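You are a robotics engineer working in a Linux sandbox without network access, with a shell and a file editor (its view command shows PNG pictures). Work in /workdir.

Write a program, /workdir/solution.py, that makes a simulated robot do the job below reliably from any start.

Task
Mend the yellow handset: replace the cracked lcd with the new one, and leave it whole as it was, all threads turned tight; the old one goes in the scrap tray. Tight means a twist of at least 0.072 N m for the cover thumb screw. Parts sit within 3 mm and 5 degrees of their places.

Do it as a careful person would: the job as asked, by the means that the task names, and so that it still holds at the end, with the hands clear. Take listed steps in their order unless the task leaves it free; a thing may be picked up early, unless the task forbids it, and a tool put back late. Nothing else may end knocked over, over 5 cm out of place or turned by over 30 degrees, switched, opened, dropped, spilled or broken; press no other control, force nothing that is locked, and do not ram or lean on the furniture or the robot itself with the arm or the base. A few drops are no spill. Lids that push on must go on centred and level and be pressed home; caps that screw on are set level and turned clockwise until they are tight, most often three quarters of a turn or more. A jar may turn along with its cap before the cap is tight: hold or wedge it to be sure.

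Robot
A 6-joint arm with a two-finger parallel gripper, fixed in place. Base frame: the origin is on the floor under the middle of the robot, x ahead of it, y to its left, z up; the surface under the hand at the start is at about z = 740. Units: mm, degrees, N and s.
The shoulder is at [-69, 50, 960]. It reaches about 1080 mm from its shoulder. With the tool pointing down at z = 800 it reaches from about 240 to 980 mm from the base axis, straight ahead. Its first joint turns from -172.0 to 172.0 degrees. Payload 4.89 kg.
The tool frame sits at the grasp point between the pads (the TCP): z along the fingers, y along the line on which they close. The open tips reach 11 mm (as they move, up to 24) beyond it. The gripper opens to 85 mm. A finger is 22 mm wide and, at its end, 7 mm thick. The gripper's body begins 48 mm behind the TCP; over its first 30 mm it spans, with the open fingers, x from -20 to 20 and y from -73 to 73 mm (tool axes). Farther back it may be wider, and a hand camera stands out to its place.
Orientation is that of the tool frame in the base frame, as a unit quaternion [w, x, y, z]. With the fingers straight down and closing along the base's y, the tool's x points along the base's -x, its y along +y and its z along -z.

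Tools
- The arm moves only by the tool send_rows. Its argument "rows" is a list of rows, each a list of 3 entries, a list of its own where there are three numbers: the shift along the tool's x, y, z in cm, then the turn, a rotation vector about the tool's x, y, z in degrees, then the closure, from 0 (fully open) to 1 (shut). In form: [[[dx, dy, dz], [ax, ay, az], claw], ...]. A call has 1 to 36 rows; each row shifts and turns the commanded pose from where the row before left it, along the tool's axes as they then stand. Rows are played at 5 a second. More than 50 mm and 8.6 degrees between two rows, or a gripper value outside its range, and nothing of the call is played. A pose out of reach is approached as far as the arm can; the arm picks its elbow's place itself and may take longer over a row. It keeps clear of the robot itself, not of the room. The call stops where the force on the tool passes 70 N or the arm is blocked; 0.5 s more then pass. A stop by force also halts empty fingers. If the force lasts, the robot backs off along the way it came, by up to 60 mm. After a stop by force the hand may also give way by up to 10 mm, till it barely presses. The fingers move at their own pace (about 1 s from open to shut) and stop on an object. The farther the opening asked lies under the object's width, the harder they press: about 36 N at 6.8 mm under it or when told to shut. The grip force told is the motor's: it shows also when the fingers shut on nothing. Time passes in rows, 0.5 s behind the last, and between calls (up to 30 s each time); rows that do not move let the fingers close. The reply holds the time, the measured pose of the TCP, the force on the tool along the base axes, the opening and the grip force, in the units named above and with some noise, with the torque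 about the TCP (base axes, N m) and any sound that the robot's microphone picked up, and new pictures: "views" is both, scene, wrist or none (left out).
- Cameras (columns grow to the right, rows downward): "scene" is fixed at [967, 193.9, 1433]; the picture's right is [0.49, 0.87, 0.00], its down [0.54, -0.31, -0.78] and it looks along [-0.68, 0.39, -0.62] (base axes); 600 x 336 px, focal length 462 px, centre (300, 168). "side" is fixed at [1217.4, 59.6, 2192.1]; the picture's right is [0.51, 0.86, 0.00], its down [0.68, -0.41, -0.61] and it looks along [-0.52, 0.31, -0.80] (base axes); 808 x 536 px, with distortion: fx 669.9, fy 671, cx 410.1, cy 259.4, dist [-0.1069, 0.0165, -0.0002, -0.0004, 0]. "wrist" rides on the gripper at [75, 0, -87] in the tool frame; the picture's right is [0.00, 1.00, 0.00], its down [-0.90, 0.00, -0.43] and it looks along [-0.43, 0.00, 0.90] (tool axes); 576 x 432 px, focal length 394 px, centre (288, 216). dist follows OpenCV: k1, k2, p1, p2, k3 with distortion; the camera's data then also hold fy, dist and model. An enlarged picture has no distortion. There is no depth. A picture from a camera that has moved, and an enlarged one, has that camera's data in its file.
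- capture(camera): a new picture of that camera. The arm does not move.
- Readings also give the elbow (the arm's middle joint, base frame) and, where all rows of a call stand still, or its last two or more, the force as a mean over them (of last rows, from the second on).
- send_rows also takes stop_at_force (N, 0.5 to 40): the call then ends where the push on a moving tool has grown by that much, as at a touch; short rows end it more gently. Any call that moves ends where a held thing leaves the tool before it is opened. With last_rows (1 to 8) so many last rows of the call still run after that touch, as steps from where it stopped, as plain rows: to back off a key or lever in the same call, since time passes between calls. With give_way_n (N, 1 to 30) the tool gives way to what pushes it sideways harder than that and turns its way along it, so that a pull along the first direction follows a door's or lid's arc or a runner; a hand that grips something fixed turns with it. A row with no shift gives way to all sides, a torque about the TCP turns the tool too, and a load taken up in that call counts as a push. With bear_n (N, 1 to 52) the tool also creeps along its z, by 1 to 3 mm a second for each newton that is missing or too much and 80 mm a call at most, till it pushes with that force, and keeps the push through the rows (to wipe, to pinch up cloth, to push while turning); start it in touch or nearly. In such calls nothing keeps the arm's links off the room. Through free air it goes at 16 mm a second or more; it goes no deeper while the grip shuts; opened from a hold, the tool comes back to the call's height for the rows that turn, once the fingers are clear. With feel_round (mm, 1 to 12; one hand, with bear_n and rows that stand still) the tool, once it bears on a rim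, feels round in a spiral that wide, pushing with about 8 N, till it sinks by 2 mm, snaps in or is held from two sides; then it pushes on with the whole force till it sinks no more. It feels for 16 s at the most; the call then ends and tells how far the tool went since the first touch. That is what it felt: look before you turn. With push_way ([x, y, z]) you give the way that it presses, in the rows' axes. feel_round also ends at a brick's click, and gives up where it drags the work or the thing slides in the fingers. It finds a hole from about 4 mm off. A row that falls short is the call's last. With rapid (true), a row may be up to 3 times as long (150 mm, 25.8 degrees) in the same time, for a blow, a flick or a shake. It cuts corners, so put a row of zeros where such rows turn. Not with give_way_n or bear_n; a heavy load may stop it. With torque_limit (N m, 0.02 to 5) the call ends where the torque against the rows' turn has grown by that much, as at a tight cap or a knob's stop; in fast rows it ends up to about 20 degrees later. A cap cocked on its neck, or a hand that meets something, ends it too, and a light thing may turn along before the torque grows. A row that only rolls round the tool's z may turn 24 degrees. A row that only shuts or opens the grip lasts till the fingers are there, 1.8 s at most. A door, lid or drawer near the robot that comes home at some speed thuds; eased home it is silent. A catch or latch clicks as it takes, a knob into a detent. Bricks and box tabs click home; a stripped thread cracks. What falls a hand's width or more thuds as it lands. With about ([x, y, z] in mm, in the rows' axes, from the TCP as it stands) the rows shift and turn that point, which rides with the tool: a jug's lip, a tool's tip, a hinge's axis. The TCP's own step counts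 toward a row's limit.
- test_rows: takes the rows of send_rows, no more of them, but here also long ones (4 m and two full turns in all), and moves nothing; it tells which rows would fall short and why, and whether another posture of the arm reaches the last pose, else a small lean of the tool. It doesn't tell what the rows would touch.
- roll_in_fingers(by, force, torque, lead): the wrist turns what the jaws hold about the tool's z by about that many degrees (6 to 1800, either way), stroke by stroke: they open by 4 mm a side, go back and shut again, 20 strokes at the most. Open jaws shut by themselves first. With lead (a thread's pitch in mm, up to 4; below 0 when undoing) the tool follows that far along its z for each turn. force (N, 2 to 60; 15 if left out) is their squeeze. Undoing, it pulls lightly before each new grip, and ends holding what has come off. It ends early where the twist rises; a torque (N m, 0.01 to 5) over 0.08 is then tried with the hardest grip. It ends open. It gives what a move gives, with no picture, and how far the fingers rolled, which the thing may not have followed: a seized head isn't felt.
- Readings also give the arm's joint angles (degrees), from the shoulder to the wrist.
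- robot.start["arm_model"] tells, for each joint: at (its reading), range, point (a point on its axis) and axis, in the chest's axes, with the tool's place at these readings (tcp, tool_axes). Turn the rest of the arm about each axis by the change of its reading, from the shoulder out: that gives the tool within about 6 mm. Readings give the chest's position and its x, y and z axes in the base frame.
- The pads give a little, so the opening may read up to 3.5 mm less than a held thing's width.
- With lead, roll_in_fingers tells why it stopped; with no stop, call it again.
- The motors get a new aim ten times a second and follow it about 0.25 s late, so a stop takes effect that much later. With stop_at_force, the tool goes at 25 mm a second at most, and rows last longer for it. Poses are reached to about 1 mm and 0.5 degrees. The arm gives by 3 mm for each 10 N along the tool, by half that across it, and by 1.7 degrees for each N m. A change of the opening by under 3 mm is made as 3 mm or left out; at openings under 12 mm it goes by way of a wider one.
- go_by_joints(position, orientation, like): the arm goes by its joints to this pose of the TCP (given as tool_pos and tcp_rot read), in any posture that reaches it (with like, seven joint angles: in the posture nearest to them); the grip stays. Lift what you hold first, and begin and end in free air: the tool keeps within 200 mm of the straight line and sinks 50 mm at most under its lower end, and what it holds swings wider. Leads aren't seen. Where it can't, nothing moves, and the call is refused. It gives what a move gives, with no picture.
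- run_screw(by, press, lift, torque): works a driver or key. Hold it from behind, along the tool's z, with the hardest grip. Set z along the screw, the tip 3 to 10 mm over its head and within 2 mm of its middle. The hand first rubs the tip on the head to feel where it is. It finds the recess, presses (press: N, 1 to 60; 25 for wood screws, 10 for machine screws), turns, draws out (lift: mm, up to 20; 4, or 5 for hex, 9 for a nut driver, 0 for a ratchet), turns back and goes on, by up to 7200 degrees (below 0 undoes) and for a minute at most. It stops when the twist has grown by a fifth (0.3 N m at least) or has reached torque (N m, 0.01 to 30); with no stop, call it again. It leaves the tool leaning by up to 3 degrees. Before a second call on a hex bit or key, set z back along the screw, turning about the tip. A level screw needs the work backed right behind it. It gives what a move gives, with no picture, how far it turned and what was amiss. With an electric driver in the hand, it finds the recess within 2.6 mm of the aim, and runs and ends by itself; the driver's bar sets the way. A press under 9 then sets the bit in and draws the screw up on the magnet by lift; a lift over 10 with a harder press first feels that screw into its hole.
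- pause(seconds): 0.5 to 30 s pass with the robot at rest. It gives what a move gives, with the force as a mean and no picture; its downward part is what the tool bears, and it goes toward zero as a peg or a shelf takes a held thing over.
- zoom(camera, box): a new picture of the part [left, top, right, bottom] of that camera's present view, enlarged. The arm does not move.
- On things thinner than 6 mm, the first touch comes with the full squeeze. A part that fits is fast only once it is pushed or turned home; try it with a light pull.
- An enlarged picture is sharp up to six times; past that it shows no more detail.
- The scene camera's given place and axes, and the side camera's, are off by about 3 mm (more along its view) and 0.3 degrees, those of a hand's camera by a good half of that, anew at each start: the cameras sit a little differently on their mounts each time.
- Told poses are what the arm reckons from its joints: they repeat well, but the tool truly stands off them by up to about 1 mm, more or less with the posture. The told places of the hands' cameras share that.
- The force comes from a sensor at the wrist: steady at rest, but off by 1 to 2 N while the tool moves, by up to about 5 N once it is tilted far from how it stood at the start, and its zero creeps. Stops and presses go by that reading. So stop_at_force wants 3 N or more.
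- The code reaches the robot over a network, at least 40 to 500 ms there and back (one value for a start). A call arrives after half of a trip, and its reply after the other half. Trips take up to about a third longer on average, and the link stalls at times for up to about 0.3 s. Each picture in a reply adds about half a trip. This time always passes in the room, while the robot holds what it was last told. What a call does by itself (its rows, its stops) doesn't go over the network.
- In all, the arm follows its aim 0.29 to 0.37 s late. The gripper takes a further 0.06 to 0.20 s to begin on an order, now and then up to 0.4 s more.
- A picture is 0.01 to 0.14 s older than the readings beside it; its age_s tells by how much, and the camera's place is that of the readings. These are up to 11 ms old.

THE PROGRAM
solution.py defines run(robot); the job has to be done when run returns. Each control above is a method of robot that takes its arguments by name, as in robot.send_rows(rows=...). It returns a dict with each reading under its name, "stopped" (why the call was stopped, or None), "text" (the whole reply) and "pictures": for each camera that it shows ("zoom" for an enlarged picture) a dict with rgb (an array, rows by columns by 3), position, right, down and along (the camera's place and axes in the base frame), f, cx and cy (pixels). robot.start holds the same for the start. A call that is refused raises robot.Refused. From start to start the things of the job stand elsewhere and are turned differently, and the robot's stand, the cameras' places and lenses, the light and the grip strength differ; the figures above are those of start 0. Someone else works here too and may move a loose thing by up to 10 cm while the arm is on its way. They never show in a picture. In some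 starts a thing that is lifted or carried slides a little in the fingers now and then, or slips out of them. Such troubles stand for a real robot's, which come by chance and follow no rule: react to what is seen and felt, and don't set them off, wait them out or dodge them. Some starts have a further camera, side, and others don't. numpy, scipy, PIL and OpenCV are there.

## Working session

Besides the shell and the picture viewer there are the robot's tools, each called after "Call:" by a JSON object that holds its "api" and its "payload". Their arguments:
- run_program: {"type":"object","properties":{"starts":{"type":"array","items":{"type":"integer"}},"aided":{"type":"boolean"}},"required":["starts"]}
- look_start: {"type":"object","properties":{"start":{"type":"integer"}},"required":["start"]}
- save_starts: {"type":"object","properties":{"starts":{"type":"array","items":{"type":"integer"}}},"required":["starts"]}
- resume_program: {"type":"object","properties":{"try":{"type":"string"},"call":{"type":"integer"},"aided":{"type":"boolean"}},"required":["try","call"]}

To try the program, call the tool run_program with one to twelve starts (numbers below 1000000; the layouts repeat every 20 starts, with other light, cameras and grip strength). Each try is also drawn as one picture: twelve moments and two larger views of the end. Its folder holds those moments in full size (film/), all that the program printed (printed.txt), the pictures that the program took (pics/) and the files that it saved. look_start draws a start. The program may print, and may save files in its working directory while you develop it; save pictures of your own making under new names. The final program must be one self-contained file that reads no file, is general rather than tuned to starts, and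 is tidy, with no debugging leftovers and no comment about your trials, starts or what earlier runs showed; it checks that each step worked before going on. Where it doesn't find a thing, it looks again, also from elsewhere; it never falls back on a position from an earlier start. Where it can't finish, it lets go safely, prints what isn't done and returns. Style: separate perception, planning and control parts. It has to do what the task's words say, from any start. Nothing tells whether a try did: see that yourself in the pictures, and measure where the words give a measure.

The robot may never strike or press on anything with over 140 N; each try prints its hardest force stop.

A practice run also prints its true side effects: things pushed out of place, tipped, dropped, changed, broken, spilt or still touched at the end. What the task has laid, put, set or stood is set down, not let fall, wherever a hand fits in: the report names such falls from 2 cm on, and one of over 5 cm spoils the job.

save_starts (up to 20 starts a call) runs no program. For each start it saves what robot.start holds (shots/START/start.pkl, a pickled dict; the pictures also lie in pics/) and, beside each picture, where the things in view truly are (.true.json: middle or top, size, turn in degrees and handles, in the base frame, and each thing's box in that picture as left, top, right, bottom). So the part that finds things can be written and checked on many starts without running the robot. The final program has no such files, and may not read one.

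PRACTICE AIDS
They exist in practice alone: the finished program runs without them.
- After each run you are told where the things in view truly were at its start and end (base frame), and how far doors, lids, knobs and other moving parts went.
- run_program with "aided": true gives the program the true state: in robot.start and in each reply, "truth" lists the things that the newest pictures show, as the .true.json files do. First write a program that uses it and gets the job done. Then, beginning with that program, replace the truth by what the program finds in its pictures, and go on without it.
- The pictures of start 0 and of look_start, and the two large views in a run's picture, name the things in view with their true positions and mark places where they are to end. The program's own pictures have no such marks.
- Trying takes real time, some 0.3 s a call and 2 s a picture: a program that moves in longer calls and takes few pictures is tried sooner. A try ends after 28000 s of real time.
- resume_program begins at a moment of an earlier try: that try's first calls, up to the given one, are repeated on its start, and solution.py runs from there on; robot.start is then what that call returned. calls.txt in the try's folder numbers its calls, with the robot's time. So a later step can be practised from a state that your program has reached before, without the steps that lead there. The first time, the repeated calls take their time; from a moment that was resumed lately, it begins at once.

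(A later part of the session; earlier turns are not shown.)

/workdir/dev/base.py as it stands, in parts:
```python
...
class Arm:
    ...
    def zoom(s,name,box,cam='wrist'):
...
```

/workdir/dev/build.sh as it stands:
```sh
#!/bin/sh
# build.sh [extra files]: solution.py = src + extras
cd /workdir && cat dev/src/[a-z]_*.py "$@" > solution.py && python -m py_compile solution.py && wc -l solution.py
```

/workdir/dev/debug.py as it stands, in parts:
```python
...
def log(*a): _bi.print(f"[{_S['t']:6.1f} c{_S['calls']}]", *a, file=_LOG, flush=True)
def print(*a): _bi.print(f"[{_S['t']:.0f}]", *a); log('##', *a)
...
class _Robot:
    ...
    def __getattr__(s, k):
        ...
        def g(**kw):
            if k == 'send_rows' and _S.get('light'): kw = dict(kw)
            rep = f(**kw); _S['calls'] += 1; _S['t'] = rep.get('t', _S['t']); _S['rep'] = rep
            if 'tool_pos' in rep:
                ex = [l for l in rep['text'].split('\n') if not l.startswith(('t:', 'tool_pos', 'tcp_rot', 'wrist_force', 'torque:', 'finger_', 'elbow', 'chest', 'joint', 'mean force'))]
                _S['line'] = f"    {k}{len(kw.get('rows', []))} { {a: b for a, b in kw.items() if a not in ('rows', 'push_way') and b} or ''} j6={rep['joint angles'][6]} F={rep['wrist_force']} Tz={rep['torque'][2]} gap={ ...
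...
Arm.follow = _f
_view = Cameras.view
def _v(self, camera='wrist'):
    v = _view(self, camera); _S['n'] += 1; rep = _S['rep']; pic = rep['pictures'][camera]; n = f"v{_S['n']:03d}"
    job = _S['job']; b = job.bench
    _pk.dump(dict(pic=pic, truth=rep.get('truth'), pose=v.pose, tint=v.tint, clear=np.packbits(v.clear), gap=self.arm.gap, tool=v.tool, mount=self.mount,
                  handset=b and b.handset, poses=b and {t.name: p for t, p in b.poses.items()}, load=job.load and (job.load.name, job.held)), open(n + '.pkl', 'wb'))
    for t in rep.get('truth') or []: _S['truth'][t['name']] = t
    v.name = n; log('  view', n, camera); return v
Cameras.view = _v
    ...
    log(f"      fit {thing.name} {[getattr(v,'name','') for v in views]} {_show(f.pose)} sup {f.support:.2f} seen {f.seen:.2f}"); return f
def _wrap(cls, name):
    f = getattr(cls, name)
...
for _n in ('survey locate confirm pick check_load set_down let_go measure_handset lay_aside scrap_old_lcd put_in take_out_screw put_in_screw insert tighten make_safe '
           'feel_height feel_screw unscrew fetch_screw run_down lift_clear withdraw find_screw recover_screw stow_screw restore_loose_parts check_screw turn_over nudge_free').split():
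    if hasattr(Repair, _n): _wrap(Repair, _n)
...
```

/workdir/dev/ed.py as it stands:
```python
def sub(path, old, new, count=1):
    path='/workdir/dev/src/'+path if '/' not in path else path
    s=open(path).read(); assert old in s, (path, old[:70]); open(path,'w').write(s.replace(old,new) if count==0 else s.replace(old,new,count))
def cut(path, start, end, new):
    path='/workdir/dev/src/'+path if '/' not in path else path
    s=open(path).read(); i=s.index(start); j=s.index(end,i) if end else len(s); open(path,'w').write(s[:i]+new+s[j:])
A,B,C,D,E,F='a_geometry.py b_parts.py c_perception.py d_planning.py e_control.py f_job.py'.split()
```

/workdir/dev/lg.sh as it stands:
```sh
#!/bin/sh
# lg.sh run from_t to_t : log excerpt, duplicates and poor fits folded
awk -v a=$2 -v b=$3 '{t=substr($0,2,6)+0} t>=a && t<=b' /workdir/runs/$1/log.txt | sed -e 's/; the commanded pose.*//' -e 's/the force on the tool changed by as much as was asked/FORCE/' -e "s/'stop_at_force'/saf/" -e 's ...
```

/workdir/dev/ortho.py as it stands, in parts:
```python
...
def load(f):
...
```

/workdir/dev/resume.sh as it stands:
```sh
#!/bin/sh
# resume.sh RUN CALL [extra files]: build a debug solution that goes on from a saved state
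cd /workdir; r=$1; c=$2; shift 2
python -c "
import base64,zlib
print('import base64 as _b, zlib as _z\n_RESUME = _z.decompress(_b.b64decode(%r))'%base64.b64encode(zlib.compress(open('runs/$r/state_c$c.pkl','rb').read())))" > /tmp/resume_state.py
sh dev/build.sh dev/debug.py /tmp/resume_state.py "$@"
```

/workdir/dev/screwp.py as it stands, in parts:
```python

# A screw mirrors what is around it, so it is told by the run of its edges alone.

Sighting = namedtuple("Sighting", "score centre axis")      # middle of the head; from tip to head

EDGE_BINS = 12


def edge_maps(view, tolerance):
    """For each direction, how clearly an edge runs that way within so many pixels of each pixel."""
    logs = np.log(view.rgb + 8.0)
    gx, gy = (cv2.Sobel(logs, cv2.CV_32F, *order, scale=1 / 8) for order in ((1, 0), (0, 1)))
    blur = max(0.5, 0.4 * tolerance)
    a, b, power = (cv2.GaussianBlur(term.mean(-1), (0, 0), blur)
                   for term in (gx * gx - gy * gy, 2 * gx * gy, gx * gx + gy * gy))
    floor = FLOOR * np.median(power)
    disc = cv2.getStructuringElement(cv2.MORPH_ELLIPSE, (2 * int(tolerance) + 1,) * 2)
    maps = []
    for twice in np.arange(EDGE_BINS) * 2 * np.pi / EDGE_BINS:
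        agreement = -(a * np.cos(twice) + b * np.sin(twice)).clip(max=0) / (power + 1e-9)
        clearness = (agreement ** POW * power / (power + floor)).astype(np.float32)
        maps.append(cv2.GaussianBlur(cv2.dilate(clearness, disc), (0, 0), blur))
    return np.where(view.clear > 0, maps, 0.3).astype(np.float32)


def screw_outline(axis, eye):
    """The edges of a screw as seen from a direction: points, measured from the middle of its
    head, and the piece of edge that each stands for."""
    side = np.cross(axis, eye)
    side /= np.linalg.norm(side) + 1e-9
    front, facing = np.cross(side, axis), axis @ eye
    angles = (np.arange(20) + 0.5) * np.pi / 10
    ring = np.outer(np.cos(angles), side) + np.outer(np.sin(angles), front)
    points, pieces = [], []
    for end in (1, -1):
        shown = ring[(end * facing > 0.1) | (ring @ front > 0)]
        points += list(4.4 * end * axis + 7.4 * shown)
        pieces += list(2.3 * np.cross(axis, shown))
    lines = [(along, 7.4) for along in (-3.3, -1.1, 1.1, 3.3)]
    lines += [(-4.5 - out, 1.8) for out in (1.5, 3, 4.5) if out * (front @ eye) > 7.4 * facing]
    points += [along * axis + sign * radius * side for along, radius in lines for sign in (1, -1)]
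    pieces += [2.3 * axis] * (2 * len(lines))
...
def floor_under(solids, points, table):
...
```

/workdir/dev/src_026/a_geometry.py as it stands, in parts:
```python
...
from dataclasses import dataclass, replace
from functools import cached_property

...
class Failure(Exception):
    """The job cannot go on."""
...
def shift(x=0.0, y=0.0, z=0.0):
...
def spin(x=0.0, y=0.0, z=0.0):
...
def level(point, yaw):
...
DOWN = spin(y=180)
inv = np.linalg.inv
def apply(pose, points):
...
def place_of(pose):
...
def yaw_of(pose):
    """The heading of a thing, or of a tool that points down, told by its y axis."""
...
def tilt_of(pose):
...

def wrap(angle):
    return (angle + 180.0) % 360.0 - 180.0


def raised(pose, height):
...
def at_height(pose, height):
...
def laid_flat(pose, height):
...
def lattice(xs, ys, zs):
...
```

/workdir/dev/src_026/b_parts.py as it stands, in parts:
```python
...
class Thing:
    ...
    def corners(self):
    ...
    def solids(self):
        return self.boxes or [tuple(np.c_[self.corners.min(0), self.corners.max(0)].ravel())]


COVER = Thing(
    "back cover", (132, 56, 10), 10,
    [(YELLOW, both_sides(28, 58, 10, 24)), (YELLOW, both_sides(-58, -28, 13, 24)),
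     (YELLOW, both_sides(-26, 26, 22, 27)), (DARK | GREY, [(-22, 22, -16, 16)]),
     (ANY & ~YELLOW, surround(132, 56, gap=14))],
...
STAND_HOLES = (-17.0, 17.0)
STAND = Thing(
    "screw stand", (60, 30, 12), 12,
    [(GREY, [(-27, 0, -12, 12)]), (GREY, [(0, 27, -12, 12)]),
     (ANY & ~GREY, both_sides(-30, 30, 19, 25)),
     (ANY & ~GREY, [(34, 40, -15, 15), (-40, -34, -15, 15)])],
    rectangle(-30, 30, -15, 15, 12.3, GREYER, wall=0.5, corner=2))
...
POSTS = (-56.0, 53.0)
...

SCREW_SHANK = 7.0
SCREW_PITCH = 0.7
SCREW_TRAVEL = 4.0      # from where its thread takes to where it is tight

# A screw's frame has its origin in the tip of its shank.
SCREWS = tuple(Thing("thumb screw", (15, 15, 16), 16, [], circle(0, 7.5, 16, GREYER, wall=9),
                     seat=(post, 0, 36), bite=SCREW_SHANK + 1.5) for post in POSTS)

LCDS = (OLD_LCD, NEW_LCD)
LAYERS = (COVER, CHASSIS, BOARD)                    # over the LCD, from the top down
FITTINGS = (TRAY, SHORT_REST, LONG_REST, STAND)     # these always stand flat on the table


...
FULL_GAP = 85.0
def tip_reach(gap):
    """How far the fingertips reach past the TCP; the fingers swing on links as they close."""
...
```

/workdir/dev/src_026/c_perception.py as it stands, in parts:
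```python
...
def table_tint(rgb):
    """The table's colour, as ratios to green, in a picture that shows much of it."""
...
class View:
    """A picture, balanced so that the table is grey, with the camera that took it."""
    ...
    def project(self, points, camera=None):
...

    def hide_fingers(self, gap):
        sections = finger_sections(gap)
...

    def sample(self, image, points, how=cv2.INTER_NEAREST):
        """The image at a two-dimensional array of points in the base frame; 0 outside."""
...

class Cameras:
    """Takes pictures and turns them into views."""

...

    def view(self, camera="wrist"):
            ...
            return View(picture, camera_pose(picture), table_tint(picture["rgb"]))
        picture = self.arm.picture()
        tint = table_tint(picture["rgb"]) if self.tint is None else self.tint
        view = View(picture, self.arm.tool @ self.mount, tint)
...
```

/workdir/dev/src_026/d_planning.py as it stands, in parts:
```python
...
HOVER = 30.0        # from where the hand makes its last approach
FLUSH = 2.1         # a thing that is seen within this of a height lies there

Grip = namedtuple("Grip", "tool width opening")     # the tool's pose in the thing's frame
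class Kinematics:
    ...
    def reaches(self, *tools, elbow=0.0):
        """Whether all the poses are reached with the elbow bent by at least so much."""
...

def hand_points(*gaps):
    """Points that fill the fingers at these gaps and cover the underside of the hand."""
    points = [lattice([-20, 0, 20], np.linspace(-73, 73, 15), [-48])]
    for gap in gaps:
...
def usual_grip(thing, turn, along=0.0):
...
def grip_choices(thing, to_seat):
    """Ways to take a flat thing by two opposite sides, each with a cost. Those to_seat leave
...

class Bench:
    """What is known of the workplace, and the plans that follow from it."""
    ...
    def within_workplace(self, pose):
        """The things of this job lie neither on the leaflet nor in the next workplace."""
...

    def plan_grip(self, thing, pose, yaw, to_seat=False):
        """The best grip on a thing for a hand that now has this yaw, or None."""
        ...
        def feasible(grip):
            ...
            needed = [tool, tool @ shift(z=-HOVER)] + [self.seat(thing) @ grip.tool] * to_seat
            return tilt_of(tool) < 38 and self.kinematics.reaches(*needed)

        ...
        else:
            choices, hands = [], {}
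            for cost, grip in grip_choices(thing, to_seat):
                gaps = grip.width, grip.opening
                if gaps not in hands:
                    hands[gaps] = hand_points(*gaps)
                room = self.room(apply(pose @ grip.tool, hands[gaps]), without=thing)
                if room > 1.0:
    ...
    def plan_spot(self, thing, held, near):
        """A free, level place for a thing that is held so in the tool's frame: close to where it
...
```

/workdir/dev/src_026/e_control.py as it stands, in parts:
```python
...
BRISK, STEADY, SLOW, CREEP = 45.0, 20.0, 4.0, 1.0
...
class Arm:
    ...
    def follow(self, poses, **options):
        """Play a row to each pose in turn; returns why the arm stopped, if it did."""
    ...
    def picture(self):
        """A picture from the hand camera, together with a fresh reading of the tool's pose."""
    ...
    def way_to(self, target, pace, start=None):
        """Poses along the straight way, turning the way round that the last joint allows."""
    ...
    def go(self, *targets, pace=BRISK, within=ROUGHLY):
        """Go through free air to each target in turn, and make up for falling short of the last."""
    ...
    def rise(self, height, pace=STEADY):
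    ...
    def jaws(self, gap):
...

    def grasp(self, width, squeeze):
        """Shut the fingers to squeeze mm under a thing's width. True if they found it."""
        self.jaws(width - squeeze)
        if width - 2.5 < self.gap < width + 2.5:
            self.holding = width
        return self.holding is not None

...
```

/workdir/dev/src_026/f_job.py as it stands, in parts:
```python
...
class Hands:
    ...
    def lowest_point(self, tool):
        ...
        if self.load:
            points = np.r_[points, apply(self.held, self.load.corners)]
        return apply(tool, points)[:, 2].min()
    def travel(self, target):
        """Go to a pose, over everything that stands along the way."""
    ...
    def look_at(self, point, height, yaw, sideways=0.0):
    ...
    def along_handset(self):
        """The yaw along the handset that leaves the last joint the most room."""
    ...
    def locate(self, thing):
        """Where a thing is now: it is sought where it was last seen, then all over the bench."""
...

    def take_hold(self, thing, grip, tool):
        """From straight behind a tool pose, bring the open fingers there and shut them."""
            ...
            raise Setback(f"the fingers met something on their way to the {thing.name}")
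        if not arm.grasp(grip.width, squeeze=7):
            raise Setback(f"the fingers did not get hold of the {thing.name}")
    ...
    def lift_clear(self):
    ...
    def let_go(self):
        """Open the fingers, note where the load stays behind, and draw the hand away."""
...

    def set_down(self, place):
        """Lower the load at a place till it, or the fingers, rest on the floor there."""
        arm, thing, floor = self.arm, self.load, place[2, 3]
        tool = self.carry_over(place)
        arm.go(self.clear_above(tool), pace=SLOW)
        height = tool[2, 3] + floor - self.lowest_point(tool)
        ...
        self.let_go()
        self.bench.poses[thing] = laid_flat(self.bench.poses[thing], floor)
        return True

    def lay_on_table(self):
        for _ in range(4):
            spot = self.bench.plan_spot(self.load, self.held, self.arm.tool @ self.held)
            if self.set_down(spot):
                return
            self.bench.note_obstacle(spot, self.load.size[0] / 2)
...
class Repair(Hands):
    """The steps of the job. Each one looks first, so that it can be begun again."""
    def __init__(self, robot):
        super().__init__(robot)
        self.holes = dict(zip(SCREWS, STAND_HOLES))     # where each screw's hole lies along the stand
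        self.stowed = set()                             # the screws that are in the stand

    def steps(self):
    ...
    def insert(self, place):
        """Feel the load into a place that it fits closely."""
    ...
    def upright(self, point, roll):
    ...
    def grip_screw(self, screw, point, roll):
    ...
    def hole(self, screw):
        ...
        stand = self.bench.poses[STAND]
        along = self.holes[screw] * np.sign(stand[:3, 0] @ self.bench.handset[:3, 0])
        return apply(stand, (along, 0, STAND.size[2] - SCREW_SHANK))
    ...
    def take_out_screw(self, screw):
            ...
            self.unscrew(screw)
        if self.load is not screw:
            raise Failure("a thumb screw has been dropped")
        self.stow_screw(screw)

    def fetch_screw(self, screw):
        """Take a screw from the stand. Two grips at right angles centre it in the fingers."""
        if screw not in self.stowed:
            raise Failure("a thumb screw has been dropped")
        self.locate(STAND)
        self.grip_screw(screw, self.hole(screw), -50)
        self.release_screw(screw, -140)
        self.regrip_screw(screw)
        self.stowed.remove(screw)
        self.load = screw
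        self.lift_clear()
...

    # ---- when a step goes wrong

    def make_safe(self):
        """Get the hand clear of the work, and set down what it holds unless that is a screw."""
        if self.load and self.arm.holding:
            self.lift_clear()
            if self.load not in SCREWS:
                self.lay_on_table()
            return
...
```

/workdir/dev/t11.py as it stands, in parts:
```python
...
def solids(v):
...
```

```bash
cd /workdir && python - <<'EOF'
exec(open('/workdir/dev/ed.py').read())
# geometry
sub(A,'''def wrap(angle):''','''def slant_of(pose):
    """The angle by which a thing is tipped over, up to 180."""
    return float(np.degrees(np.arccos(np.clip(pose[2, 2], -1, 1))))


def wrap(angle):''')
# parts
sub(B,'''        return self.boxes or [tuple(np.c_[self.corners.min(0), self.corners.max(0)].ravel())]
''','''        return self.boxes or [tuple(np.c_[self.corners.min(0), self.corners.max(0)].ravel())]

    @cached_property
    def hull(self):
        """The corners of all its solids."""
        return np.concatenate([lattice(box[:2], box[2:4], box[4:]) for box in self.solids])
''')
cut(B,'SCREW_SHANK = 7.0','LCDS = ','''SCREW_SHANK = 7.0
SCREW_HEAD = 11.5       # from its tip to the middle of its head
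SCREW_PITCH = 0.7
SCREW_TRAVEL = 4.0      # from where its thread takes to where it is tight
LEANING = 48.0          # the slant of a screw that rests on its tip and on the rim of its head

# A screw's frame has its origin in the tip of its shank.
SCREWS = tuple(Thing("thumb screw", (15, 15, 16), 16, [], None,
                     boxes=[(-7.5, 7.5, -7.5, 7.5, SCREW_SHANK, 16), (-1, 1, -1, 1, 0, SCREW_SHANK)],
                     seat=(post, 0, 36), bite=SCREW_SHANK + 1.5) for post in POSTS)

''')
# perception
sub(C,'''class Cameras:''','''# A screw mirrors what is around it, so it is told by the run of its edges alone.

Sighting = namedtuple("Sighting", "score centre axis")      # middle of the head; from tip to head
EDGE_BINS = 12


def edge_maps(view, tolerance):
    """For each direction, how clearly an edge runs that way within so many pixels of each pixel."""
    logs = np.log(view.rgb + 8.0)
    gx, gy = (cv2.Sobel(logs, cv2.CV_32F, *order) for order in ((1, 0), (0, 1)))
    blur = max(0.5, 0.4 * tolerance)
    a, b, power = (cv2.GaussianBlur(term.mean(-1), (0, 0), blur)
                   for term in (gx * gx - gy * gy, 2 * gx * gy, gx * gx + gy * gy))
    strength = power / (power + 6 * np.median(power) + 1e-9)
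    disc = cv2.getStructuringElement(cv2.MORPH_ELLIPSE, (2 * int(tolerance) + 1,) * 2)
    maps = []
    for twice in np.arange(EDGE_BINS) * 2 * np.pi / EDGE_BINS:
        agreement = (a * np.cos(twice) + b * np.sin(twice)).clip(max=0) / (power + 1e-9)
        clearness = cv2.dilate((strength * np.square(np.square(agreement))).astype(np.float32), disc)
        maps.append(cv2.GaussianBlur(clearness, (0, 0), blur) * view.clear)
    return np.array(maps)


def screw_outline(axis, eye):
    """The edges of a screw as seen from a direction: points, measured from the middle of its
    head, and the piece of edge that each of them stands for."""
    side = np.cross(axis, eye)
    side /= np.linalg.norm(side) + 1e-9
    front, facing = np.cross(side, axis), axis @ eye
    angles = (np.arange(20) + 0.5) * np.pi / 10
    ring = np.outer(np.cos(angles), side) + np.outer(np.sin(angles), front)
    points, pieces = [], []
    for end in (1, -1):
        shown = ring[(end * facing > 0.1) | (ring @ front > 0)]
        points += list(4.4 * end * axis + 7.4 * shown)
        pieces += list(2.3 * np.cross(axis, shown))
    lines = [(along, 7.4) for along in (-3.3, -1.1, 1.1, 3.3)]
    lines += [(-4.5 - out, 1.8) for out in (1.5, 3, 4.5) if out * (front @ eye) > 7.4 * facing]
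    points += [along * axis + sign * radius * side for along, radius in lines for sign in (1, -1)]
    pieces += [2.3 * axis] * (2 * len(lines))
    return np.array(points), np.array(pieces)


def screw_scores(view, centres, axes, tolerance):
    """How well a screw's outline fits a narrow view, for each axis at each centre."""
    middle = centres.mean(0)
    eye = place_of(view.pose) - middle
    maps = edge_maps(view, tolerance * view.focal[0] / np.linalg.norm(eye))
    pixels = view.project(centres) - view.project(middle)
    limits = np.array(view.clear.shape[::-1]) - 1
    scores = []
    for axis in axes:
        points, pieces = screw_outline(axis, eye / np.linalg.norm(eye))
        start, end = (view.project(middle + points + half * pieces) for half in (-0.5, 0.5))
        lengths = np.linalg.norm(end - start, axis=1)
        bins = np.round(np.arctan2(*(end - start).T[::-1]) / np.pi * EDGE_BINS).astype(int) % EDGE_BINS
        x, y = np.moveaxis((pixels[:, None] + (start + end) / 2).round().astype(int).clip(0, limits), -1, 0)
        scores.append(maps[bins, y, x] @ lengths / lengths.sum())
    return np.array(scores)


def directions(slants, spacing):
    """Unit vectors at these angles from the vertical, about so many degrees apart."""
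    return np.array([(np.sin(slant) * np.cos(heading), np.sin(slant) * np.sin(heading), np.cos(slant))
                     for slant in np.radians(slants)
                     for heading in np.linspace(0, 2 * np.pi, int(360 * np.sin(slant) / spacing) + 1, False)])


def best_screw(views, centres, axes, tolerance):
    scores = np.mean([screw_scores(view, centres, axes, tolerance) for view in views], axis=0)
    i, j = np.unravel_index(scores.argmax(), scores.shape)
    return Sighting(scores[i, j], centres[j], axes[i])


def seek_screw(view, centres):
    """The likeliest of these places for the head of a screw that has come to rest."""
    return best_screw([view], centres, directions((0, LEANING, 90, 180), 15), 0.6)


def fit_screw(views, rough):
    """From close views of a place: how well a screw fits there, and its pose, with y level."""
    ticks = np.arange(-6, 6.1)
    first = best_screw(views, rough + lattice(ticks, ticks, ticks), directions(range(0, 181, 12), 12), 0.5)
    axes, ticks = directions(np.arange(0, 181, 2.0), 2.5), np.arange(-1.2, 1.3, 0.2)
    axes = axes[axes @ first.axis > np.cos(np.radians(12))]
    _, centre, (x, y, z) = best_screw(views, first.centre + lattice(ticks, ticks, ticks), axes, 0.15)
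    heading, slant = np.degrees([np.arctan2(y, x), np.arccos(z)])
    return first.score, level(centre, heading) @ spin(y=slant) @ shift(z=-SCREW_HEAD)


class Cameras:''')
cut(C,'''        picture = self.arm.picture()
''',None,'''        return self.from_hand(self.arm.picture())

    def from_hand(self, picture):
        tint = table_tint(picture["rgb"]) if self.tint is None else self.tint
        view = View(picture, self.arm.tool @ self.mount, tint)
        view.tool = self.arm.tool
        view.hide_fingers(self.arm.gap)
        return view

    def enlarged(self, view, point, radius):
        """What lies within a radius of a point in the hand camera's present view."""
        half = radius * view.focal[0] / np.linalg.norm(place_of(view.pose) - point)
        size = view.clear.shape[::-1]
        middle = view.project(point).clip(half, np.array(size) - half)
        box = np.r_[middle - half, middle + half].round().astype(int).tolist()
        return self.from_hand(self.robot.zoom(camera="wrist", box=box)["pictures"]["zoom"])


''')
# planning
sub(D,'''    """Points that fill the fingers at these gaps and cover the underside of the hand."""
    points = [lattice([-20, 0, 20], np.linspace(-73, 73, 15), [-48])]''','''    """Points that fill the fingers at these gaps and cover the underside of hand and camera."""
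    points = [lattice([-20, 0, 20], np.linspace(-73, 73, 15), [-48]),
              lattice([55, 75, 95], [-25, 0, 25], [-76]), lattice([105], [-25, 0, 25], [-98])]''')
sub(D,'''class Bench:''','''def turning_grips(screw, slant, goal, clearance):
    """Ways to take a fallen screw across its head so that the hand can turn it from its slant
    to the goal, each with a cost. There the fingertips must be so much higher than its lowest point."""
    width = screw.size[1]
    core = lattice([0], [0], np.arange(SCREW_SHANK + 0.25, screw.size[2], 0.5))
    ups = np.array([spin(y=angle)[2, :3] for angle in (slant, goal)]).T
    floors = (screw.hull @ ups).min(0) + (0.8, clearance)
    for lean in np.linspace(-MOST_LEAN, MOST_LEAN, 19):
        steepest = max(abs(lean), abs(lean - slant + goal))
        frame = shift(z=SCREW_HEAD) @ spin(y=lean - slant)
        for x, depth in itertools.product(range(-12, 13), np.arange(0, 10, 0.5)) if steepest <= MOST_LEAN else ():
            tips = frame @ shift(x, 0, -depth)
            along, _, up = apply(inv(tips), core).T
            contact = 0.5 * np.sum((np.abs(along) < 10.5) & (up > 0.5))
            spare = (apply(tips, [(-11, 0, 0), (11, 0, 0)]) @ ups - floors).min()
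            if contact >= 4.5 and spare >= 0:
                for turn in (0, 180):
                    tool = tips @ shift(z=tip_reach(width)) @ spin(z=turn) @ DOWN
                    yield 0.1 * steepest - min(contact, 7.5) - min(spare, 1.0), Grip(tool, width, width + 11)


def plain_grips(screw, pose):
    """Ways to take a fallen screw from straight above, however it lies, each with a cost."""
    head = apply(pose, (0, 0, SCREW_HEAD))
    for yaw, x, depth in itertools.product(range(0, 360, 15), (0, -3, 3, -6, 6), (3.5, 5.5, 2)):
        askew = abs(spin(z=yaw)[:3, 1] @ pose[:3, 2])
        width = screw.size[1] + 8 * askew
        tool = level(head, yaw) @ shift(x, 0, tip_reach(width) - depth) @ DOWN
        cost = 0.3 * abs(x) + abs(depth - 3.5) + 6 * min(askew, 1.3 - askew)
        yield cost, Grip(inv(pose) @ tool, width, width + 7)


class Bench:''')
sub(D,'''FLUSH = 2.1 ''','''MOST_LEAN = 36.0    # of the hand, from straight down
FLUSH = 2.1 ''')
sub(D,'return tilt_of(tool) < 38 and','return tilt_of(tool) < MOST_LEAN + 2 and')
sub(D,'''    def plan_grip(self''','''    def floor_under(self, points, without=None):
        """The height of the table, or of what stands level on it, at each of the points."""
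        heights = np.full(len(points), self.table)
        for frame, (x0, x1, y0, y1, _, top) in self.solids(without):
            x, y, _ = apply(inv(frame), points).T
            over = (x > x0) & (x < x1) & (y > y0) & (y < y1)
            heights[over] = np.maximum(heights[over], frame[2, 3] + top)
        return heights

    def resting_places(self, screw, point, radius):
        """Where around a point the head of a fallen screw may lie."""
        ticks = np.arange(-radius, radius + 0.1)
        places = point + lattice(ticks, ticks, [0]) @ self.handset[:3, :3].T
        places[:, 2] = self.floor_under(places, without=screw) + 7
        other = next(apply(self.poses[other], (0, 0, SCREW_HEAD)) for other in SCREWS if other is not screw)
        return places[np.linalg.norm((places - other)[:, :2], axis=1) > 12]

    def settled(self, screw, pose):
        """A screw that is seen about as low as what lies under it is taken to rest on that."""
        hull = apply(pose, screw.hull)
        gap = hull[:, 2].min() - self.floor_under(apply(pose, [(0, 0, SCREW_HEAD)]), without=screw)[0]
        return raised(pose, -gap) if abs(gap) < 1.5 else pose

    def fits(self, thing, grip, pose):
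        """Whether the hand can come to, and go from, a grip on the thing in that pose."""
        tool = pose @ grip.tool
        return self.room(apply(tool, hand_points(grip.width, grip.opening)), without=thing) > 1.5 \\
            and self.kinematics.reaches(tool, tool @ shift(z=-HOVER), raised(tool, 60))

    def plan_turn(self, screw, hole):
        """A grip on a fallen screw and a place for it that is a step nearer to upright in its
        hole: from its top onto its side, from there onto its tip and rim, and then into the hole."""
        pose = self.poses[screw]
        slant = slant_of(pose)
        if slant < 2 * MOST_LEAN - 4:
            goal, clearance, point = 0.0, 5.0, hole + (0, 0, 2.5)
        else:
            goal, clearance = (LEANING + 2, 0.8) if slant < 2 * MOST_LEAN + LEANING else (slant - 70, -3.0)
            point = place_of(self.plan_spot(screw, inv(usual_grip(screw, 0).tool), pose))
            point[2] += max(0.0, -clearance) + 0.5 - apply(spin(y=goal), screw.hull)[:, 2].min()
        rolls = range(0, 360, 45) if tilt_of(pose) < 8 else (0,)
        places = [level(point, heading) @ spin(y=goal) for heading in range(0, 360, 20)]
        grips = sorted(turning_grips(screw, slant, goal, clearance), key=lambda choice: choice[0])
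        for (_, grip), roll in itertools.product(grips[:400], rolls):
            if self.fits(screw, grip, pose @ spin(z=roll)):
                yaw = yaw_of(pose @ spin(z=roll) @ grip.tool)
                places.sort(key=lambda place: abs(wrap(yaw_of(place @ grip.tool) - yaw))
                            - 200 * (place @ grip.tool)[:3, 2] @ self.handset[:3, 1])
                for place in places:
                    if self.fits(screw, grip, place):
                        return pose @ spin(z=roll), grip, place
        return None

    def plan_plain_grip(self, screw):
        choices = sorted(plain_grips(screw, self.poses[screw]), key=lambda choice: choice[0])
        return next((grip for _, grip in choices if self.fits(screw, grip, self.poses[screw])), None)

    def plan_grip(self''')
sub(D,'''def hand_points(*gaps):''','''@lru_cache
def hand_points(*gaps):''')
sub(D,'''            choices, hands = [], {}
            for cost, grip in grip_choices(thing, to_seat):
                gaps = grip.width, grip.opening
                if gaps not in hands:
                    hands[gaps] = hand_points(*gaps)
                room = self.room(apply(pose @ grip.tool, hands[gaps]), without=thing)''','''            choices = []
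            for cost, grip in grip_choices(thing, to_seat):
                room = self.room(apply(pose @ grip.tool, hand_points(grip.width, grip.opening)), without=thing)''')
sub(A,'from functools import cached_property','from functools import cached_property, lru_cache')
# control
sub(E,'''    def grasp(self, width, squeeze):
        """Shut the fingers to squeeze mm under a thing's width. True if they found it."""
        self.jaws(width - squeeze)
        if width - 2.5 < self.gap < width + 2.5:
            self.holding = width
''','''    def grasp(self, width, squeeze, within=2.5):
        """Shut the fingers to squeeze mm under a thing's width. True if they found it."""
        self.jaws(width - squeeze)
        if abs(self.gap - width) < within:
            self.holding = self.gap
''')
# job
sub(F,'apply(self.held, self.load.corners)]','apply(self.held, self.load.hull)]')
sub(F,'''    def take_hold(self, thing, grip, tool):''','''    def take_hold(self, thing, grip, tool, squeeze=7, within=2.5):''')
sub(F,'arm.grasp(grip.width, squeeze=7)','arm.grasp(grip.width, squeeze, within)')
sub(F,'''    def set_down(self, place):
        """Lower the load at a place till it, or the fingers, rest on the floor there."""
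        arm, thing, floor = self.arm, self.load, place[2, 3]
''','''    def set_down(self, place):
        """Lower the load at a place till it, or the fingers, rest on the floor there."""
        arm, thing = self.arm, self.load
        floor = self.bench.table if thing in SCREWS else place[2, 3]
''')
sub(F,'''        self.bench.poses[thing] = laid_flat(self.bench.poses[thing], floor)
        return True

    def lay_on_table(self):
        for _ in range(4):
            spot = self.bench.plan_spot(self.load, self.held, self.arm.tool @ self.held)
            if self.set_down(spot):
''','''        if thing not in SCREWS:
            self.bench.poses[thing] = laid_flat(self.bench.poses[thing], floor)
        return True

    def lay_on_table(self):
        """Set the load down on a free spot: a flat thing level, a screw as it is held."""
        lie = self.held if self.load not in SCREWS else shift(*place_of(self.held)) @ DOWN
        for _ in range(4):
            spot = self.bench.plan_spot(self.load, lie, self.arm.tool @ lie)
            if self.set_down(spot @ inv(lie) @ self.held):
''')
sub(F,'''        self.holes = dict(zip(SCREWS, STAND_HOLES))     # where each screw's hole lies along the stand
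        self.stowed = set()                             # the screws that are in the stand
''','''        self.stowed = set()     # the screws that are in the stand
''')
sub(F,'along = self.holes[screw] * np.sign','along = STAND_HOLES[SCREWS.index(screw)] * np.sign')
sub(F,'''        if self.load is not screw:
            raise Failure("a thumb screw has been dropped")
        self.stow_screw(screw)
''','''        if self.load is screw:
            self.stow_screw(screw)
        else:
            self.retrieve(screw)
''')
sub(F,'''        if screw not in self.stowed:
            raise Failure("a thumb screw has been dropped")
        self.locate(STAND)
        self.grip_screw(screw, self.hole(screw), -50)
        self.release_screw(screw, -140)
        self.regrip_screw(screw)
        self.stowed.remove(screw)
''','''        if screw not in self.stowed:
            self.retrieve(screw)
        self.locate(STAND)
        self.stowed.remove(screw)
        self.grip_screw(screw, self.hole(screw), -50)
        self.release_screw(screw, -140)
        self.regrip_screw(screw)
''')
sub(F,'''    # ---- when a step goes wrong
''','''    # ---- a thumb screw that has fallen

    def measure_screw(self, screw, head):
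        """Look closely at a place; the pose of the screw whose head is there, or None."""
        views = []
        for turn, side in ((0, -40), (0, 40), (90, 0)):
            view = self.look_at(head, 90, self.along_handset() + turn, side)
            if view is not None:
                views.append(self.cameras.enlarged(view, head, 20))
        score, pose = fit_screw(views, head) if len(views) > 1 else (0.0, None)
        return self.bench.settled(screw, pose) if score > 0.5 else None

    def find_screw(self, screw):
        """Go over the bench piece by piece, outward from where a screw was last known to be."""
        bench, view = self.bench, None
        last = level((*apply(bench.poses[screw], (0, 0, SCREW_HEAD))[:2], bench.table + 15), yaw_of(bench.handset))
        ticks = np.arange(-300, 301, 50)
        for point in apply(last, sorted(lattice(ticks, ticks, [0]), key=np.linalg.norm)):
            if not bench.within_workplace(shift(*point)):
                continue
            if view is None or not view.shows(point, 35):
                view = self.look_at(point, 190, self.along_handset())
            if view is None:
                continue
            found = seek_screw(self.cameras.enlarged(view, point, 45), bench.resting_places(screw, point, 26))
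            if found.score > 0.5:
                view, pose = None, self.measure_screw(screw, found.centre)
                if pose is not None:
                    bench.poses[screw] = pose
                    return pose
        raise Failure("a thumb screw has fallen and is not to be found")

    def pick_fallen(self, screw, grip, within):
        tool = self.bench.poses[screw] @ grip.tool
        self.arm.claw = 1 - grip.opening / FULL_GAP
        self.travel(tool @ shift(z=-HOVER))
        self.held = self.take_hold(screw, grip, tool, grip.width, within)
        self.load = screw
        self.lift_clear()

    def retrieve(self, screw):
        """Find a screw that has fallen, and turn it up step by step till it stands in its hole."""
        bench = self.bench
        for _ in range(10):
            self.locate(STAND)
            pose, hole = self.find_screw(screw), self.hole(screw)
            if slant_of(pose) < 15 and np.linalg.norm(place_of(pose) - hole) < 3:
                bench.poses[screw] = shift(*hole)
                self.stowed.add(screw)
                return
            plan = bench.plan_turn(screw, hole)
            if plan is None:
                grip = bench.plan_plain_grip(screw)
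                if grip is None:
                    raise Failure("there is no room for the fingers at a fallen thumb screw")
                self.pick_fallen(screw, grip, within=grip.width - 7)
                self.lay_on_table()
                continue
            bench.poses[screw], grip, place = plan
            self.pick_fallen(screw, grip, within=2.5)
            if slant_of(place) > 1:
                self.set_down(place)
            else:
                self.insert(place)
                self.let_go()
        raise Failure("a fallen thumb screw cannot be stood up again")

    # ---- when a step goes wrong
''')
sub(F,'''        """Get the hand clear of the work, and set down what it holds unless that is a screw."""
        if self.load and self.arm.holding:
            self.lift_clear()
            if self.load not in SCREWS:
''','''        """Get the hand clear of the work, and set down what it holds unless that is an upright screw."""
        if self.load and self.arm.holding:
            self.lift_clear()
            if self.load not in SCREWS or slant_of(self.held) < 178:
''')
sub(C,'''    def hide_fingers(self, gap):''','''    def shows(self, point, radius):
        """Whether all the level square around a point is in sight."""
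        ticks = np.linspace(-radius, radius, 5)
        return bool(self.sample(self.clear, point + lattice(ticks, ticks, [0])[None]).all())

    def hide_fingers(self, gap):''')
s=open('/workdir/dev/debug.py').read()
s=s.replace('''_view = Cameras.view
def _v(self, camera='wrist'):
    v = _view(self, camera); _S['n'] += 1;''','''_view = Cameras.view; _enl = Cameras.enlarged
Cameras.enlarged = lambda self, *a: _v(self, 'zoom', a)
def _v(self, camera='wrist', a=None):
    v = _enl(self, *a) if a else _view(self, camera); _S['n'] += 1;''').replace("mount=self.mount,","mount=self.mount, point=a and a[1], screws=b and [b.poses[s] for s in SCREWS], known=dict(_S['truth']), true_screws=_S.get('screws'),")
s=s.replace("    v.name = n; log","    v.name = n; log").replace("_S['rep'] = rep\n","_S['rep'] = rep\n            if rep.get('truth') and k != 'zoom': _S['screws'] = [t for t in rep['truth'] if 'thumb screw' in t['name']]\n")
s=s.replace("find_screw recover_screw","find_screw measure_screw retrieve pick_fallen")
s=s.replace("def _wrap(cls, name):",'''def _scr(p): return f"{apply(p, (0, 0, 8))} slant {slant_of(p):.0f} heading {yaw_of(p):.0f}"
def _trs(): return str([(t['centre'], t['tilt']) for t in _S.get('screws', [])])
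_seek = seek_screw; _fits = fit_screw
def seek_screw(view, centres):
    f = _seek(view, centres); log(f"      seek {view.name} {f.score:.2f} {f.centre} {f.axis}"); return f
def fit_screw(views, rough):
    f = _fits(views, rough); log(f"      FITSCREW {[v.name for v in views]} {f[0]:.2f} {_scr(f[1])} truth {_trs()}"); return f
_turn = Bench.plan_turn
def _pt(self, screw, hole):
    r = _turn(self, screw, hole)
    log('  PLAN', r and f"pick lean {tilt_of(r[0] @ r[1].tool):.0f} place lean {tilt_of(r[2] @ r[1].tool):.0f} {_scr(r[2])}"); return r
Bench.plan_turn = _pt
def _wrap(cls, name):''')
open('/workdir/dev/debug.py','w').write(s)
EOF
cat > dev/x_drop.py <<'EOF'

def _exp(robot, seed=0, count=4):
    job = Repair(robot); arm = job.arm; rng = np.random.default_rng(_SEED)
    for n in range(_COUNT):
        screw = SCREWS[rng.integers(2)]
        try:
            job.fetch_screw(screw)
            hole = job.hole(screw); post = place_of(job.bench.seat(screw))
            share = rng.uniform(*_SHARE); pt = hole + share * (post - hole); pt[2] = job.bench.table + 59
            tool = job.upright(pt, -150) @ inv(job.held)
            arm.go(at_height(arm.aim, tool[2, 3]), pace=STEADY)
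            way = arm.way_to(tool, STEADY); arm.follow(way[:-2] or [arm.aim])
            log('=== INJECT', n, f'{share:.2f}')
            arm.claw = 1 - 19 / 85; arm.holding = None; arm.follow(way[-2:])
            job.make_safe(); t0 = _S['t']
            job.persist('retrieving', lambda: job.retrieve(screw))
            _bi.print(n, f'share {share:.2f} retrieved in {_S["t"] - t0:.0f} s', _trs())
        except (Failure, Setback) as e:
            _bi.print(n, 'FAILED', repr(e), _trs()); break
    arm.rise(80)
_run = _exp
EOF
grep "STATE" runs/026_start16/log.txt | head -6; grep STATE runs/026_start43/log.txt | head -6
echo "_SEED=1; _COUNT=2; _SHARE=(0.3,0.5)" > /tmp/p.py; sh dev/resume.sh 026_start43 360 /tmp/p.py; cat > /tmp/x2.py <<'EOF'

def _exp(robot):
    job = Repair(robot); arm = job.arm
    job.make_safe(); job.persist('retrieving', lambda: job.retrieve(SCREWS[1])); arm.rise(80)
_run = _exp
EOF
sh dev/resume.sh 026_start43 360 /tmp/x2.py
```

```text
[   0.0 c0] === STATE c0 step 0
[  24.3 c13] === STATE c13 step 1
[  55.7 c27] === STATE c27 step 2
[ 162.1 c73] === STATE c73 step 3
[ 283.5 c124] === STATE c124 step 4
[ 317.6 c141] === STATE c141 step 5
[   0.0 c0] === STATE c0 step 0
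[  27.9 c13] === STATE c13 step 1
[  56.4 c23] === STATE c23 step 2
[ 181.3 c73] === STATE c73 step 3
[ 295.5 c119] === STATE c119 step 4
[ 333.2 c136] === STATE c136 step 5
2004 solution.py
2008 solution.py
```

Call:
{"api": "resume_program", "payload": {"try": "026_start43", "call": 360, "aided": true}}

```text
start 43: the program ran to its end; ended at 910 s after 47 calls; force stops 0; side effects: none; picture: runs/029_start43/film.png
truly, at the start (base frame, mm): new lcd middle [23.0, 630.0, 742.0], turned -123.0 degrees; handset chassis middle [103.0, 753.0, 768.0], turned -45.0 degrees; handset back cover middle [103.0, 753.0, 778.0], turned -45.0 degrees; handset front cover middle [103.0, 753.0, 770.0], turned -45.0 degrees; cover thumb screw middle [63.0, 793.0, 784.0], turned -45.0 degrees; cover thumb screw middle [140.0, 716.0, 784.0], turned -45.0 degrees; scrap top [325.0, 693.0, 744.0], turned -45.0 degrees
truly, at the end (base frame, mm): handset chassis middle [102.0, 753.0, 768.0], turned -45.0 degrees; handset back cover middle [102.0, 753.0, 778.0], turned -45.0 degrees; handset front cover middle [103.0, 753.0, 770.0], turned -45.0 degrees; cover thumb screw middle [63.0, 793.0, 784.0], turned -11.0 degrees; cover thumb screw middle [197.0, 823.0, 753.0], turned 91.0 degrees; cracked lcd middle [325.0, 693.0, 746.0], turned -45.0 degrees; scrap top [325.0, 693.0, 744.0], turned -45.0 degrees; screw stand middle [184.0, 834.0, 746.0], turned -45.0 degrees; leaflet middle [417.0, 876.0, 873.0], turned -37.0 degrees; scrap tray middle [325.0, 693.0, 752.0], turned -45.0 degrees; parts rest middle [226.0, 608.0, 746.0], turned -45.0 degrees; parts rest middle [25.0, 958.0, 746.0], turned -45.0 degrees
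```

```bash
cd /workdir && sh dev/lg.sh 029_start43 0 9999 | grep -v "view v\|fit screw stand" | cut -c1-170
```

```text
[ 813.6 c360] === STATE c360 step 13
[ 813.6 c360] > make_safe
[ 813.6 c360] > let_go
[ 816.5 c361] p=[140.9 716.2 822.6] e=[-40.6 -77. -0.3] 19.5 r1 j6=-165.1 F=[0.1, 0.7, -1.1] Tz=-0.02 gap=14.8 ff=19.7 
[ 818.1 c362] p=[140.8 716.1 852.9] e=[-40.8 -77. 0. ] 19.5 r4 j6=-165.1 F=[-0.3, 0.6, -0.8] Tz=0.0 gap=14.8 ff=19.5 
[ 820.7 c363] p=[181.7 792.2 852.6] e=[ 0.1 -0.9 -0.3] -0.1 r9 j6=-146.8 F=[-0.5, 0.4, -0.6] Tz=-0.01 gap=14.8 ff=19.2 
[ 820.7 c363] > retrieve thumb screw
[ 820.7 c363] > locate screw stand
[ 829.4 c364] p=[148.2 814.2 856.7] e=[-0. -0. -0.1] -0.0 r34 j6=119.2 F=[0.1, 0.5, 0.0] Tz=0.01 gap=85.1 ff=0.3 
[ 832.1 c366] p=[204.8 870.4 857.4] e=[ 0.1 -0.5 0.6] 0.1 r4 j6=116.5 F=[-0.2, 0.7, 0.3] Tz=-0.01 gap=85.1 ff=0.1 
[ 833.1 c367] < locate [184.6 834.46 739.85] y135.25 t-0.0,0.0 truth [184.0, 834.0, 746.0] y-45.0 t0
[ 833.1 c367] > find_screw thumb screw
[ 835.0 c368] p=[146.4 827.4 944.6] e=[ 0.2 -1. -0.2] 0.1 r5 j6=119.5 F=[0.1, 1.0, 0.2] Tz=-0.01 gap=85.1 ff=0.1 
[ 836.0 c370] seek v076 0.73 [184.22 791.89 746.82] [0. 0. 1.]
[ 836.0 c370] > measure_screw thumb screw [184.22 791.89 746.82]
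[ 838.6 c371] p=[153.1 766.6 837. ] e=[ 0.4 -0.3 0.2] 0.1 r5 j6=117.8 F=[-0.2, 0.9, 0.0] Tz=0.01 gap=85.1 ff=0.0 
[ 841.7 c374] p=[209. 822.9 836.4] e=[-0.2 -0.6 -0.4] 0.1 r4 j6=115.2 F=[-0.8, 1.1, -0.2] Tz=0.01 gap=85.1 ff=0.1 
[ 846.5 c377] p=[180.5 788.1 836.6] e=[-0.4 -0.5 -0.2] 0.1 r13 j6=26.4 F=[-0.3, 1.0, 0.0] Tz=0.01 gap=85.1 ff=0.1 
[ 847.5 c379] FITSCREW ['v078', 'v080', 'v082'] 0.62 [181.7 792.89 748.32] slant 2 heading -0 truth [([63.0, 793.0, 784.0], 0), ([182.0, 793.0, 748.0], 0)]
[ 847.5 c379] < measure_screw [181.42 792.89 739.85] y-0.00 t0.0,2.0 
[ 847.5 c379] < find_screw [181.42 792.89 739.85] y-0.00 t0.0,2.0 
[ 847.5 c379] PLAN pick lean 2 place lean 2 [196.68 822.49 755.35] slant 0 heading 40
[ 847.5 c379] > pick_fallen thumb screw Grip([-10.73 0. 32.2 ] y-0.00 t0.0,-2.0 w15 o26)
[ 855.0 c380] p=[175.3 784.4 801.9] e=[ 0. -0.2 -0.4] 0.2 r3 j6=26.4 F=[-0.4, 0.8, -0.1] Tz=0.0 gap=26.4 ff=0.0 
[ 856.1 c381] p=[175.4 784.4 786. ] e=[ 0.3 -0.6 -0.3] 0.2 r2 j6=26.4 F=[-0.1, 0.3, 0.3] Tz=0.01 gap=26.4 ff=0.1 
[ 858.7 c382] p=[175.4 784.8 772.1] e=[ 0.4 -0.5 -0.2] 0.2 r9 {saf: 4} j6=26.4 F=[-0.4, 1.0, 0.0] Tz=0.02 gap=26.4 ff=0.0 
[ 860.1 c383] p=[175.4 784.8 772.1] e=[ 0.4 -0.5 -0.2] 0.2 r1 j6=26.4 F=[-0.5, 1.2, 0.0] Tz=0.0 gap=14.8 ff=37.3 
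[ 860.1 c383] > lift_clear
[ 868.1 c384] p=[174.9 784.9 815. ] e=[-0.1 -0.4 0.7] 0.2 r36 {saf: 4.5} j6=26.4 F=[0.5, 1.1, -0.3] Tz=-0.01 gap=14.8 ff=37.3 
[ 870.5 c385] p=[175.2 784.8 822.2] e=[ 0.2 -0.5 0.1] 0.2 r8 {saf: 4.5} j6=26.4 F=[-0.5, 0.8, -0.3] Tz=-0.03 gap=14.8 ff=37.3 
[ 870.5 c385] > insert [196.68 822.49 747.35] y40.00 t0.0,0.0
[ 872.3 c386] p=[188.7 815.5 794.2] e=[ 0.3 -0.1 0.4] 0.2 r5 j6=31.7 F=[0.5, 0.9, 0.4] Tz=-0.01 gap=14.8 ff=36.8 
[ 872.3 c386] > check_load
[ 872.3 c386] < held [-9.65 0. 32.38] y-0.00 t0.0,2.0
[ 872.3 c386] > feel_in [188.42 815.57 779.37] y40.00 t-0.0,-2.0
[ 873.3 c387] p=[188.6 815.5 794.4] e=[ 0.2 -0.1 0.6] 0.2 r1 j6=31.7 F=[0.6, 1.0, 0.4] Tz=-0.01 gap=14.8 ff=37.3 
[ 878.4 c388] p=[188.7 815.7 777. ] e=[0.3 0.1 1.6] 0.3 r20 {saf: 4} j6=31.7 F=[-0.5, 0.7, 0.6] Tz=-0.01 gap=14.8 ff=36.4 stopped in row 20: FORCE
[ 878.4 c388] < feel_in True 
[ 878.4 c388] > let_go
[ 879.6 c389] p=[188.6 815.7 777. ] e=[0.2 0.1 0. ] 0.3 r1 j6=31.7 F=[-0.4, 0.8, 0.0] Tz=0.0 gap=25.6 ff=0.1 
[ 881.0 c390] p=[187.6 814.5 806.5] e=[-0. -0.4 -0.5] 0.3 r3 j6=31.7 F=[-0.3, 1.0, -0.6] Tz=-0.03 gap=25.6 ff=0.1 
[ 881.0 c390] > locate screw stand
[ 884.4 c391] p=[148.5 814.4 856.7] e=[ 0.2 0.2 -0.1] -0.0 r13 j6=119.3 F=[-0.8, 0.8, 0.1] Tz=0.01 gap=85.1 ff=0.1 
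[ 887.1 c393] p=[205.5 870.1 856.8] e=[ 0.7 -0.7 -0. ] -0.0 r4 j6=116.6 F=[-0.6, 1.3, 0.0] Tz=-0.02 gap=85.1 ff=0.2 
[ 888.1 c394] < locate [184.52 834.64 739.86] y135.41 t-0.0,0.0 truth [184.0, 834.0, 746.0] y-45.0 t0
[ 888.1 c394] > find_screw thumb screw
[ 890.0 c395] p=[162.2 857.9 944.7] e=[ 0.5 0.1 -0.1] 0.1 r5 j6=119.2 F=[-0.3, 0.8, -0.2] Tz=0.0 gap=85.1 ff=0.1 
[ 891.0 c397] seek v086 0.76 [196.83 824.17 758.86] [0. 0. 1.]
[ 891.0 c397] > measure_screw thumb screw [196.83 824.17 758.86]
[ 893.5 c398] p=[165.3 799. 849. ] e=[ 0. -0.1 0.1] -0.0 r5 j6=117.8 F=[-0.6, 1.3, 0.4] Tz=0.0 gap=85.1 ff=0.1 
[ 896.5 c401] p=[221.9 855.1 848.8] e=[ 0.1 -0.7 -0.1] -0.0 r4 j6=115.3 F=[-1.1, 0.3, -0.1] Tz=-0.02 gap=85.1 ff=0.1 
[ 901.3 c404] p=[193.6 821.2 848.7] e=[ 0.1 0.3 -0.2] -0.4 r13 j6=26.7 F=[0.0, 1.4, -0.5] Tz=-0.01 gap=85.1 ff=0.0 
[ 902.3 c406] FITSCREW ['v088', 'v090', 'v092'] 0.70 [196.71 822.97 753.36] slant 2 heading -0 truth [([63.0, 793.0, 784.0], 0), ([197.0, 823.0, 753.0], 0)]
[ 902.3 c406] < measure_screw [196.43 822.97 745.36] y-0.00 t0.0,2.0 
[ 902.3 c406] < find_screw [196.43 822.97 745.36] y-0.00 t0.0,2.0 
[ 910.3 c407] p=[193.8 820.9 929. ] e=[ 0.3 -0. 0.2] -0.4 r5 j6=26.7 F=[-0.2, 0.4, -0.4] Tz=0.0 gap=85.1 ff=0.1 
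```

```bash
cd /workdir && echo "_SEED=1; _COUNT=6; _SHARE=(0.05,1.0)" > /tmp/p.py; sh dev/resume.sh 026_start16 124 /tmp/p.py dev/x_drop.py
```

```text
2025 solution.py
```

Call:
{"api": "resume_program", "payload": {"try": "026_start16", "call": 124, "aided": true}}

```text
start 16: the program crashed; ended at 794 s after 371 calls; force stops 0; side effects: none; picture: runs/030_start16/film.png
truly, at the start (base frame, mm): new lcd middle [645.0, 479.0, 749.0], turned 6.0 degrees; handset chassis middle [390.0, 555.0, 768.0], turned 0.0 degrees; handset back cover middle [390.0, 555.0, 778.0], turned 0.0 degrees; handset front cover middle [390.0, 555.0, 770.0], turned 0.0 degrees; cover thumb screw middle [334.0, 555.0, 784.0], turned 0.0 degrees; cover thumb screw middle [443.0, 555.0, 784.0], turned 0.0 degrees; scrap top [590.0, 670.0, 744.0], turned 0.0 degrees; parts rest middle [190.0, 645.0, 746.0], turned 0.0 degrees
truly, at the end (base frame, mm): new lcd middle [645.0, 479.0, 749.0], turned 6.0 degrees; handset chassis middle [390.0, 555.0, 768.0], turned 0.0 degrees; handset back cover middle [390.0, 555.0, 778.0], turned 0.0 degrees; handset front cover middle [390.0, 555.0, 770.0], turned 0.0 degrees; cover thumb screw middle [301.0, 750.0, 748.0], turned 137.0 degrees; cover thumb screw middle [408.0, 670.0, 753.0], turned 107.0 degrees; scrap top [590.0, 670.0, 744.0], turned 0.0 degrees; parts rest middle [190.0, 645.0, 746.0], turned 0.0 degrees; screw stand middle [390.0, 670.0, 746.0], turned 0.0 degrees
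[768] While retrieving: the arm does not get to where it is sent.
[772] While retrieving: the arm does not get to where it is sent.
[777] While retrieving: the arm does not get to where it is sent.
[781] While retrieving: the arm does not get to where it is sent.
[786] While retrieving: the arm does not get to where it is sent.
[790] While retrieving: the arm does not get to where it is sent.
0 FAILED Failure('it went wrong again and again') [([301.0, 750.0, 748.0], 90), ([408.0, 670.0, 753.0], 0)]
Traceback (most recent call last):
  File "solution.py", line 2000, in run
    try: _run(_Robot(robot))
         ~~~~^^^^^^^^^^^^^^^
  File "solution.py", line 2024, in _exp
    arm.rise(80)
    ~~~~~~~~^^^^
  File "solution.py", line 1165, in rise
    self.go(raised(self.aim, height), pace=pace)
    ~~~~~~~^^^^^^^^^^^^^^^^^^^^^^^^^^^^^^^^^^^^^
  File "solution.py", line 1162, in go
    raise Setback("the arm does not get to where it is sent")
<run_path>.Setback: the arm does not get to where it is sent
```

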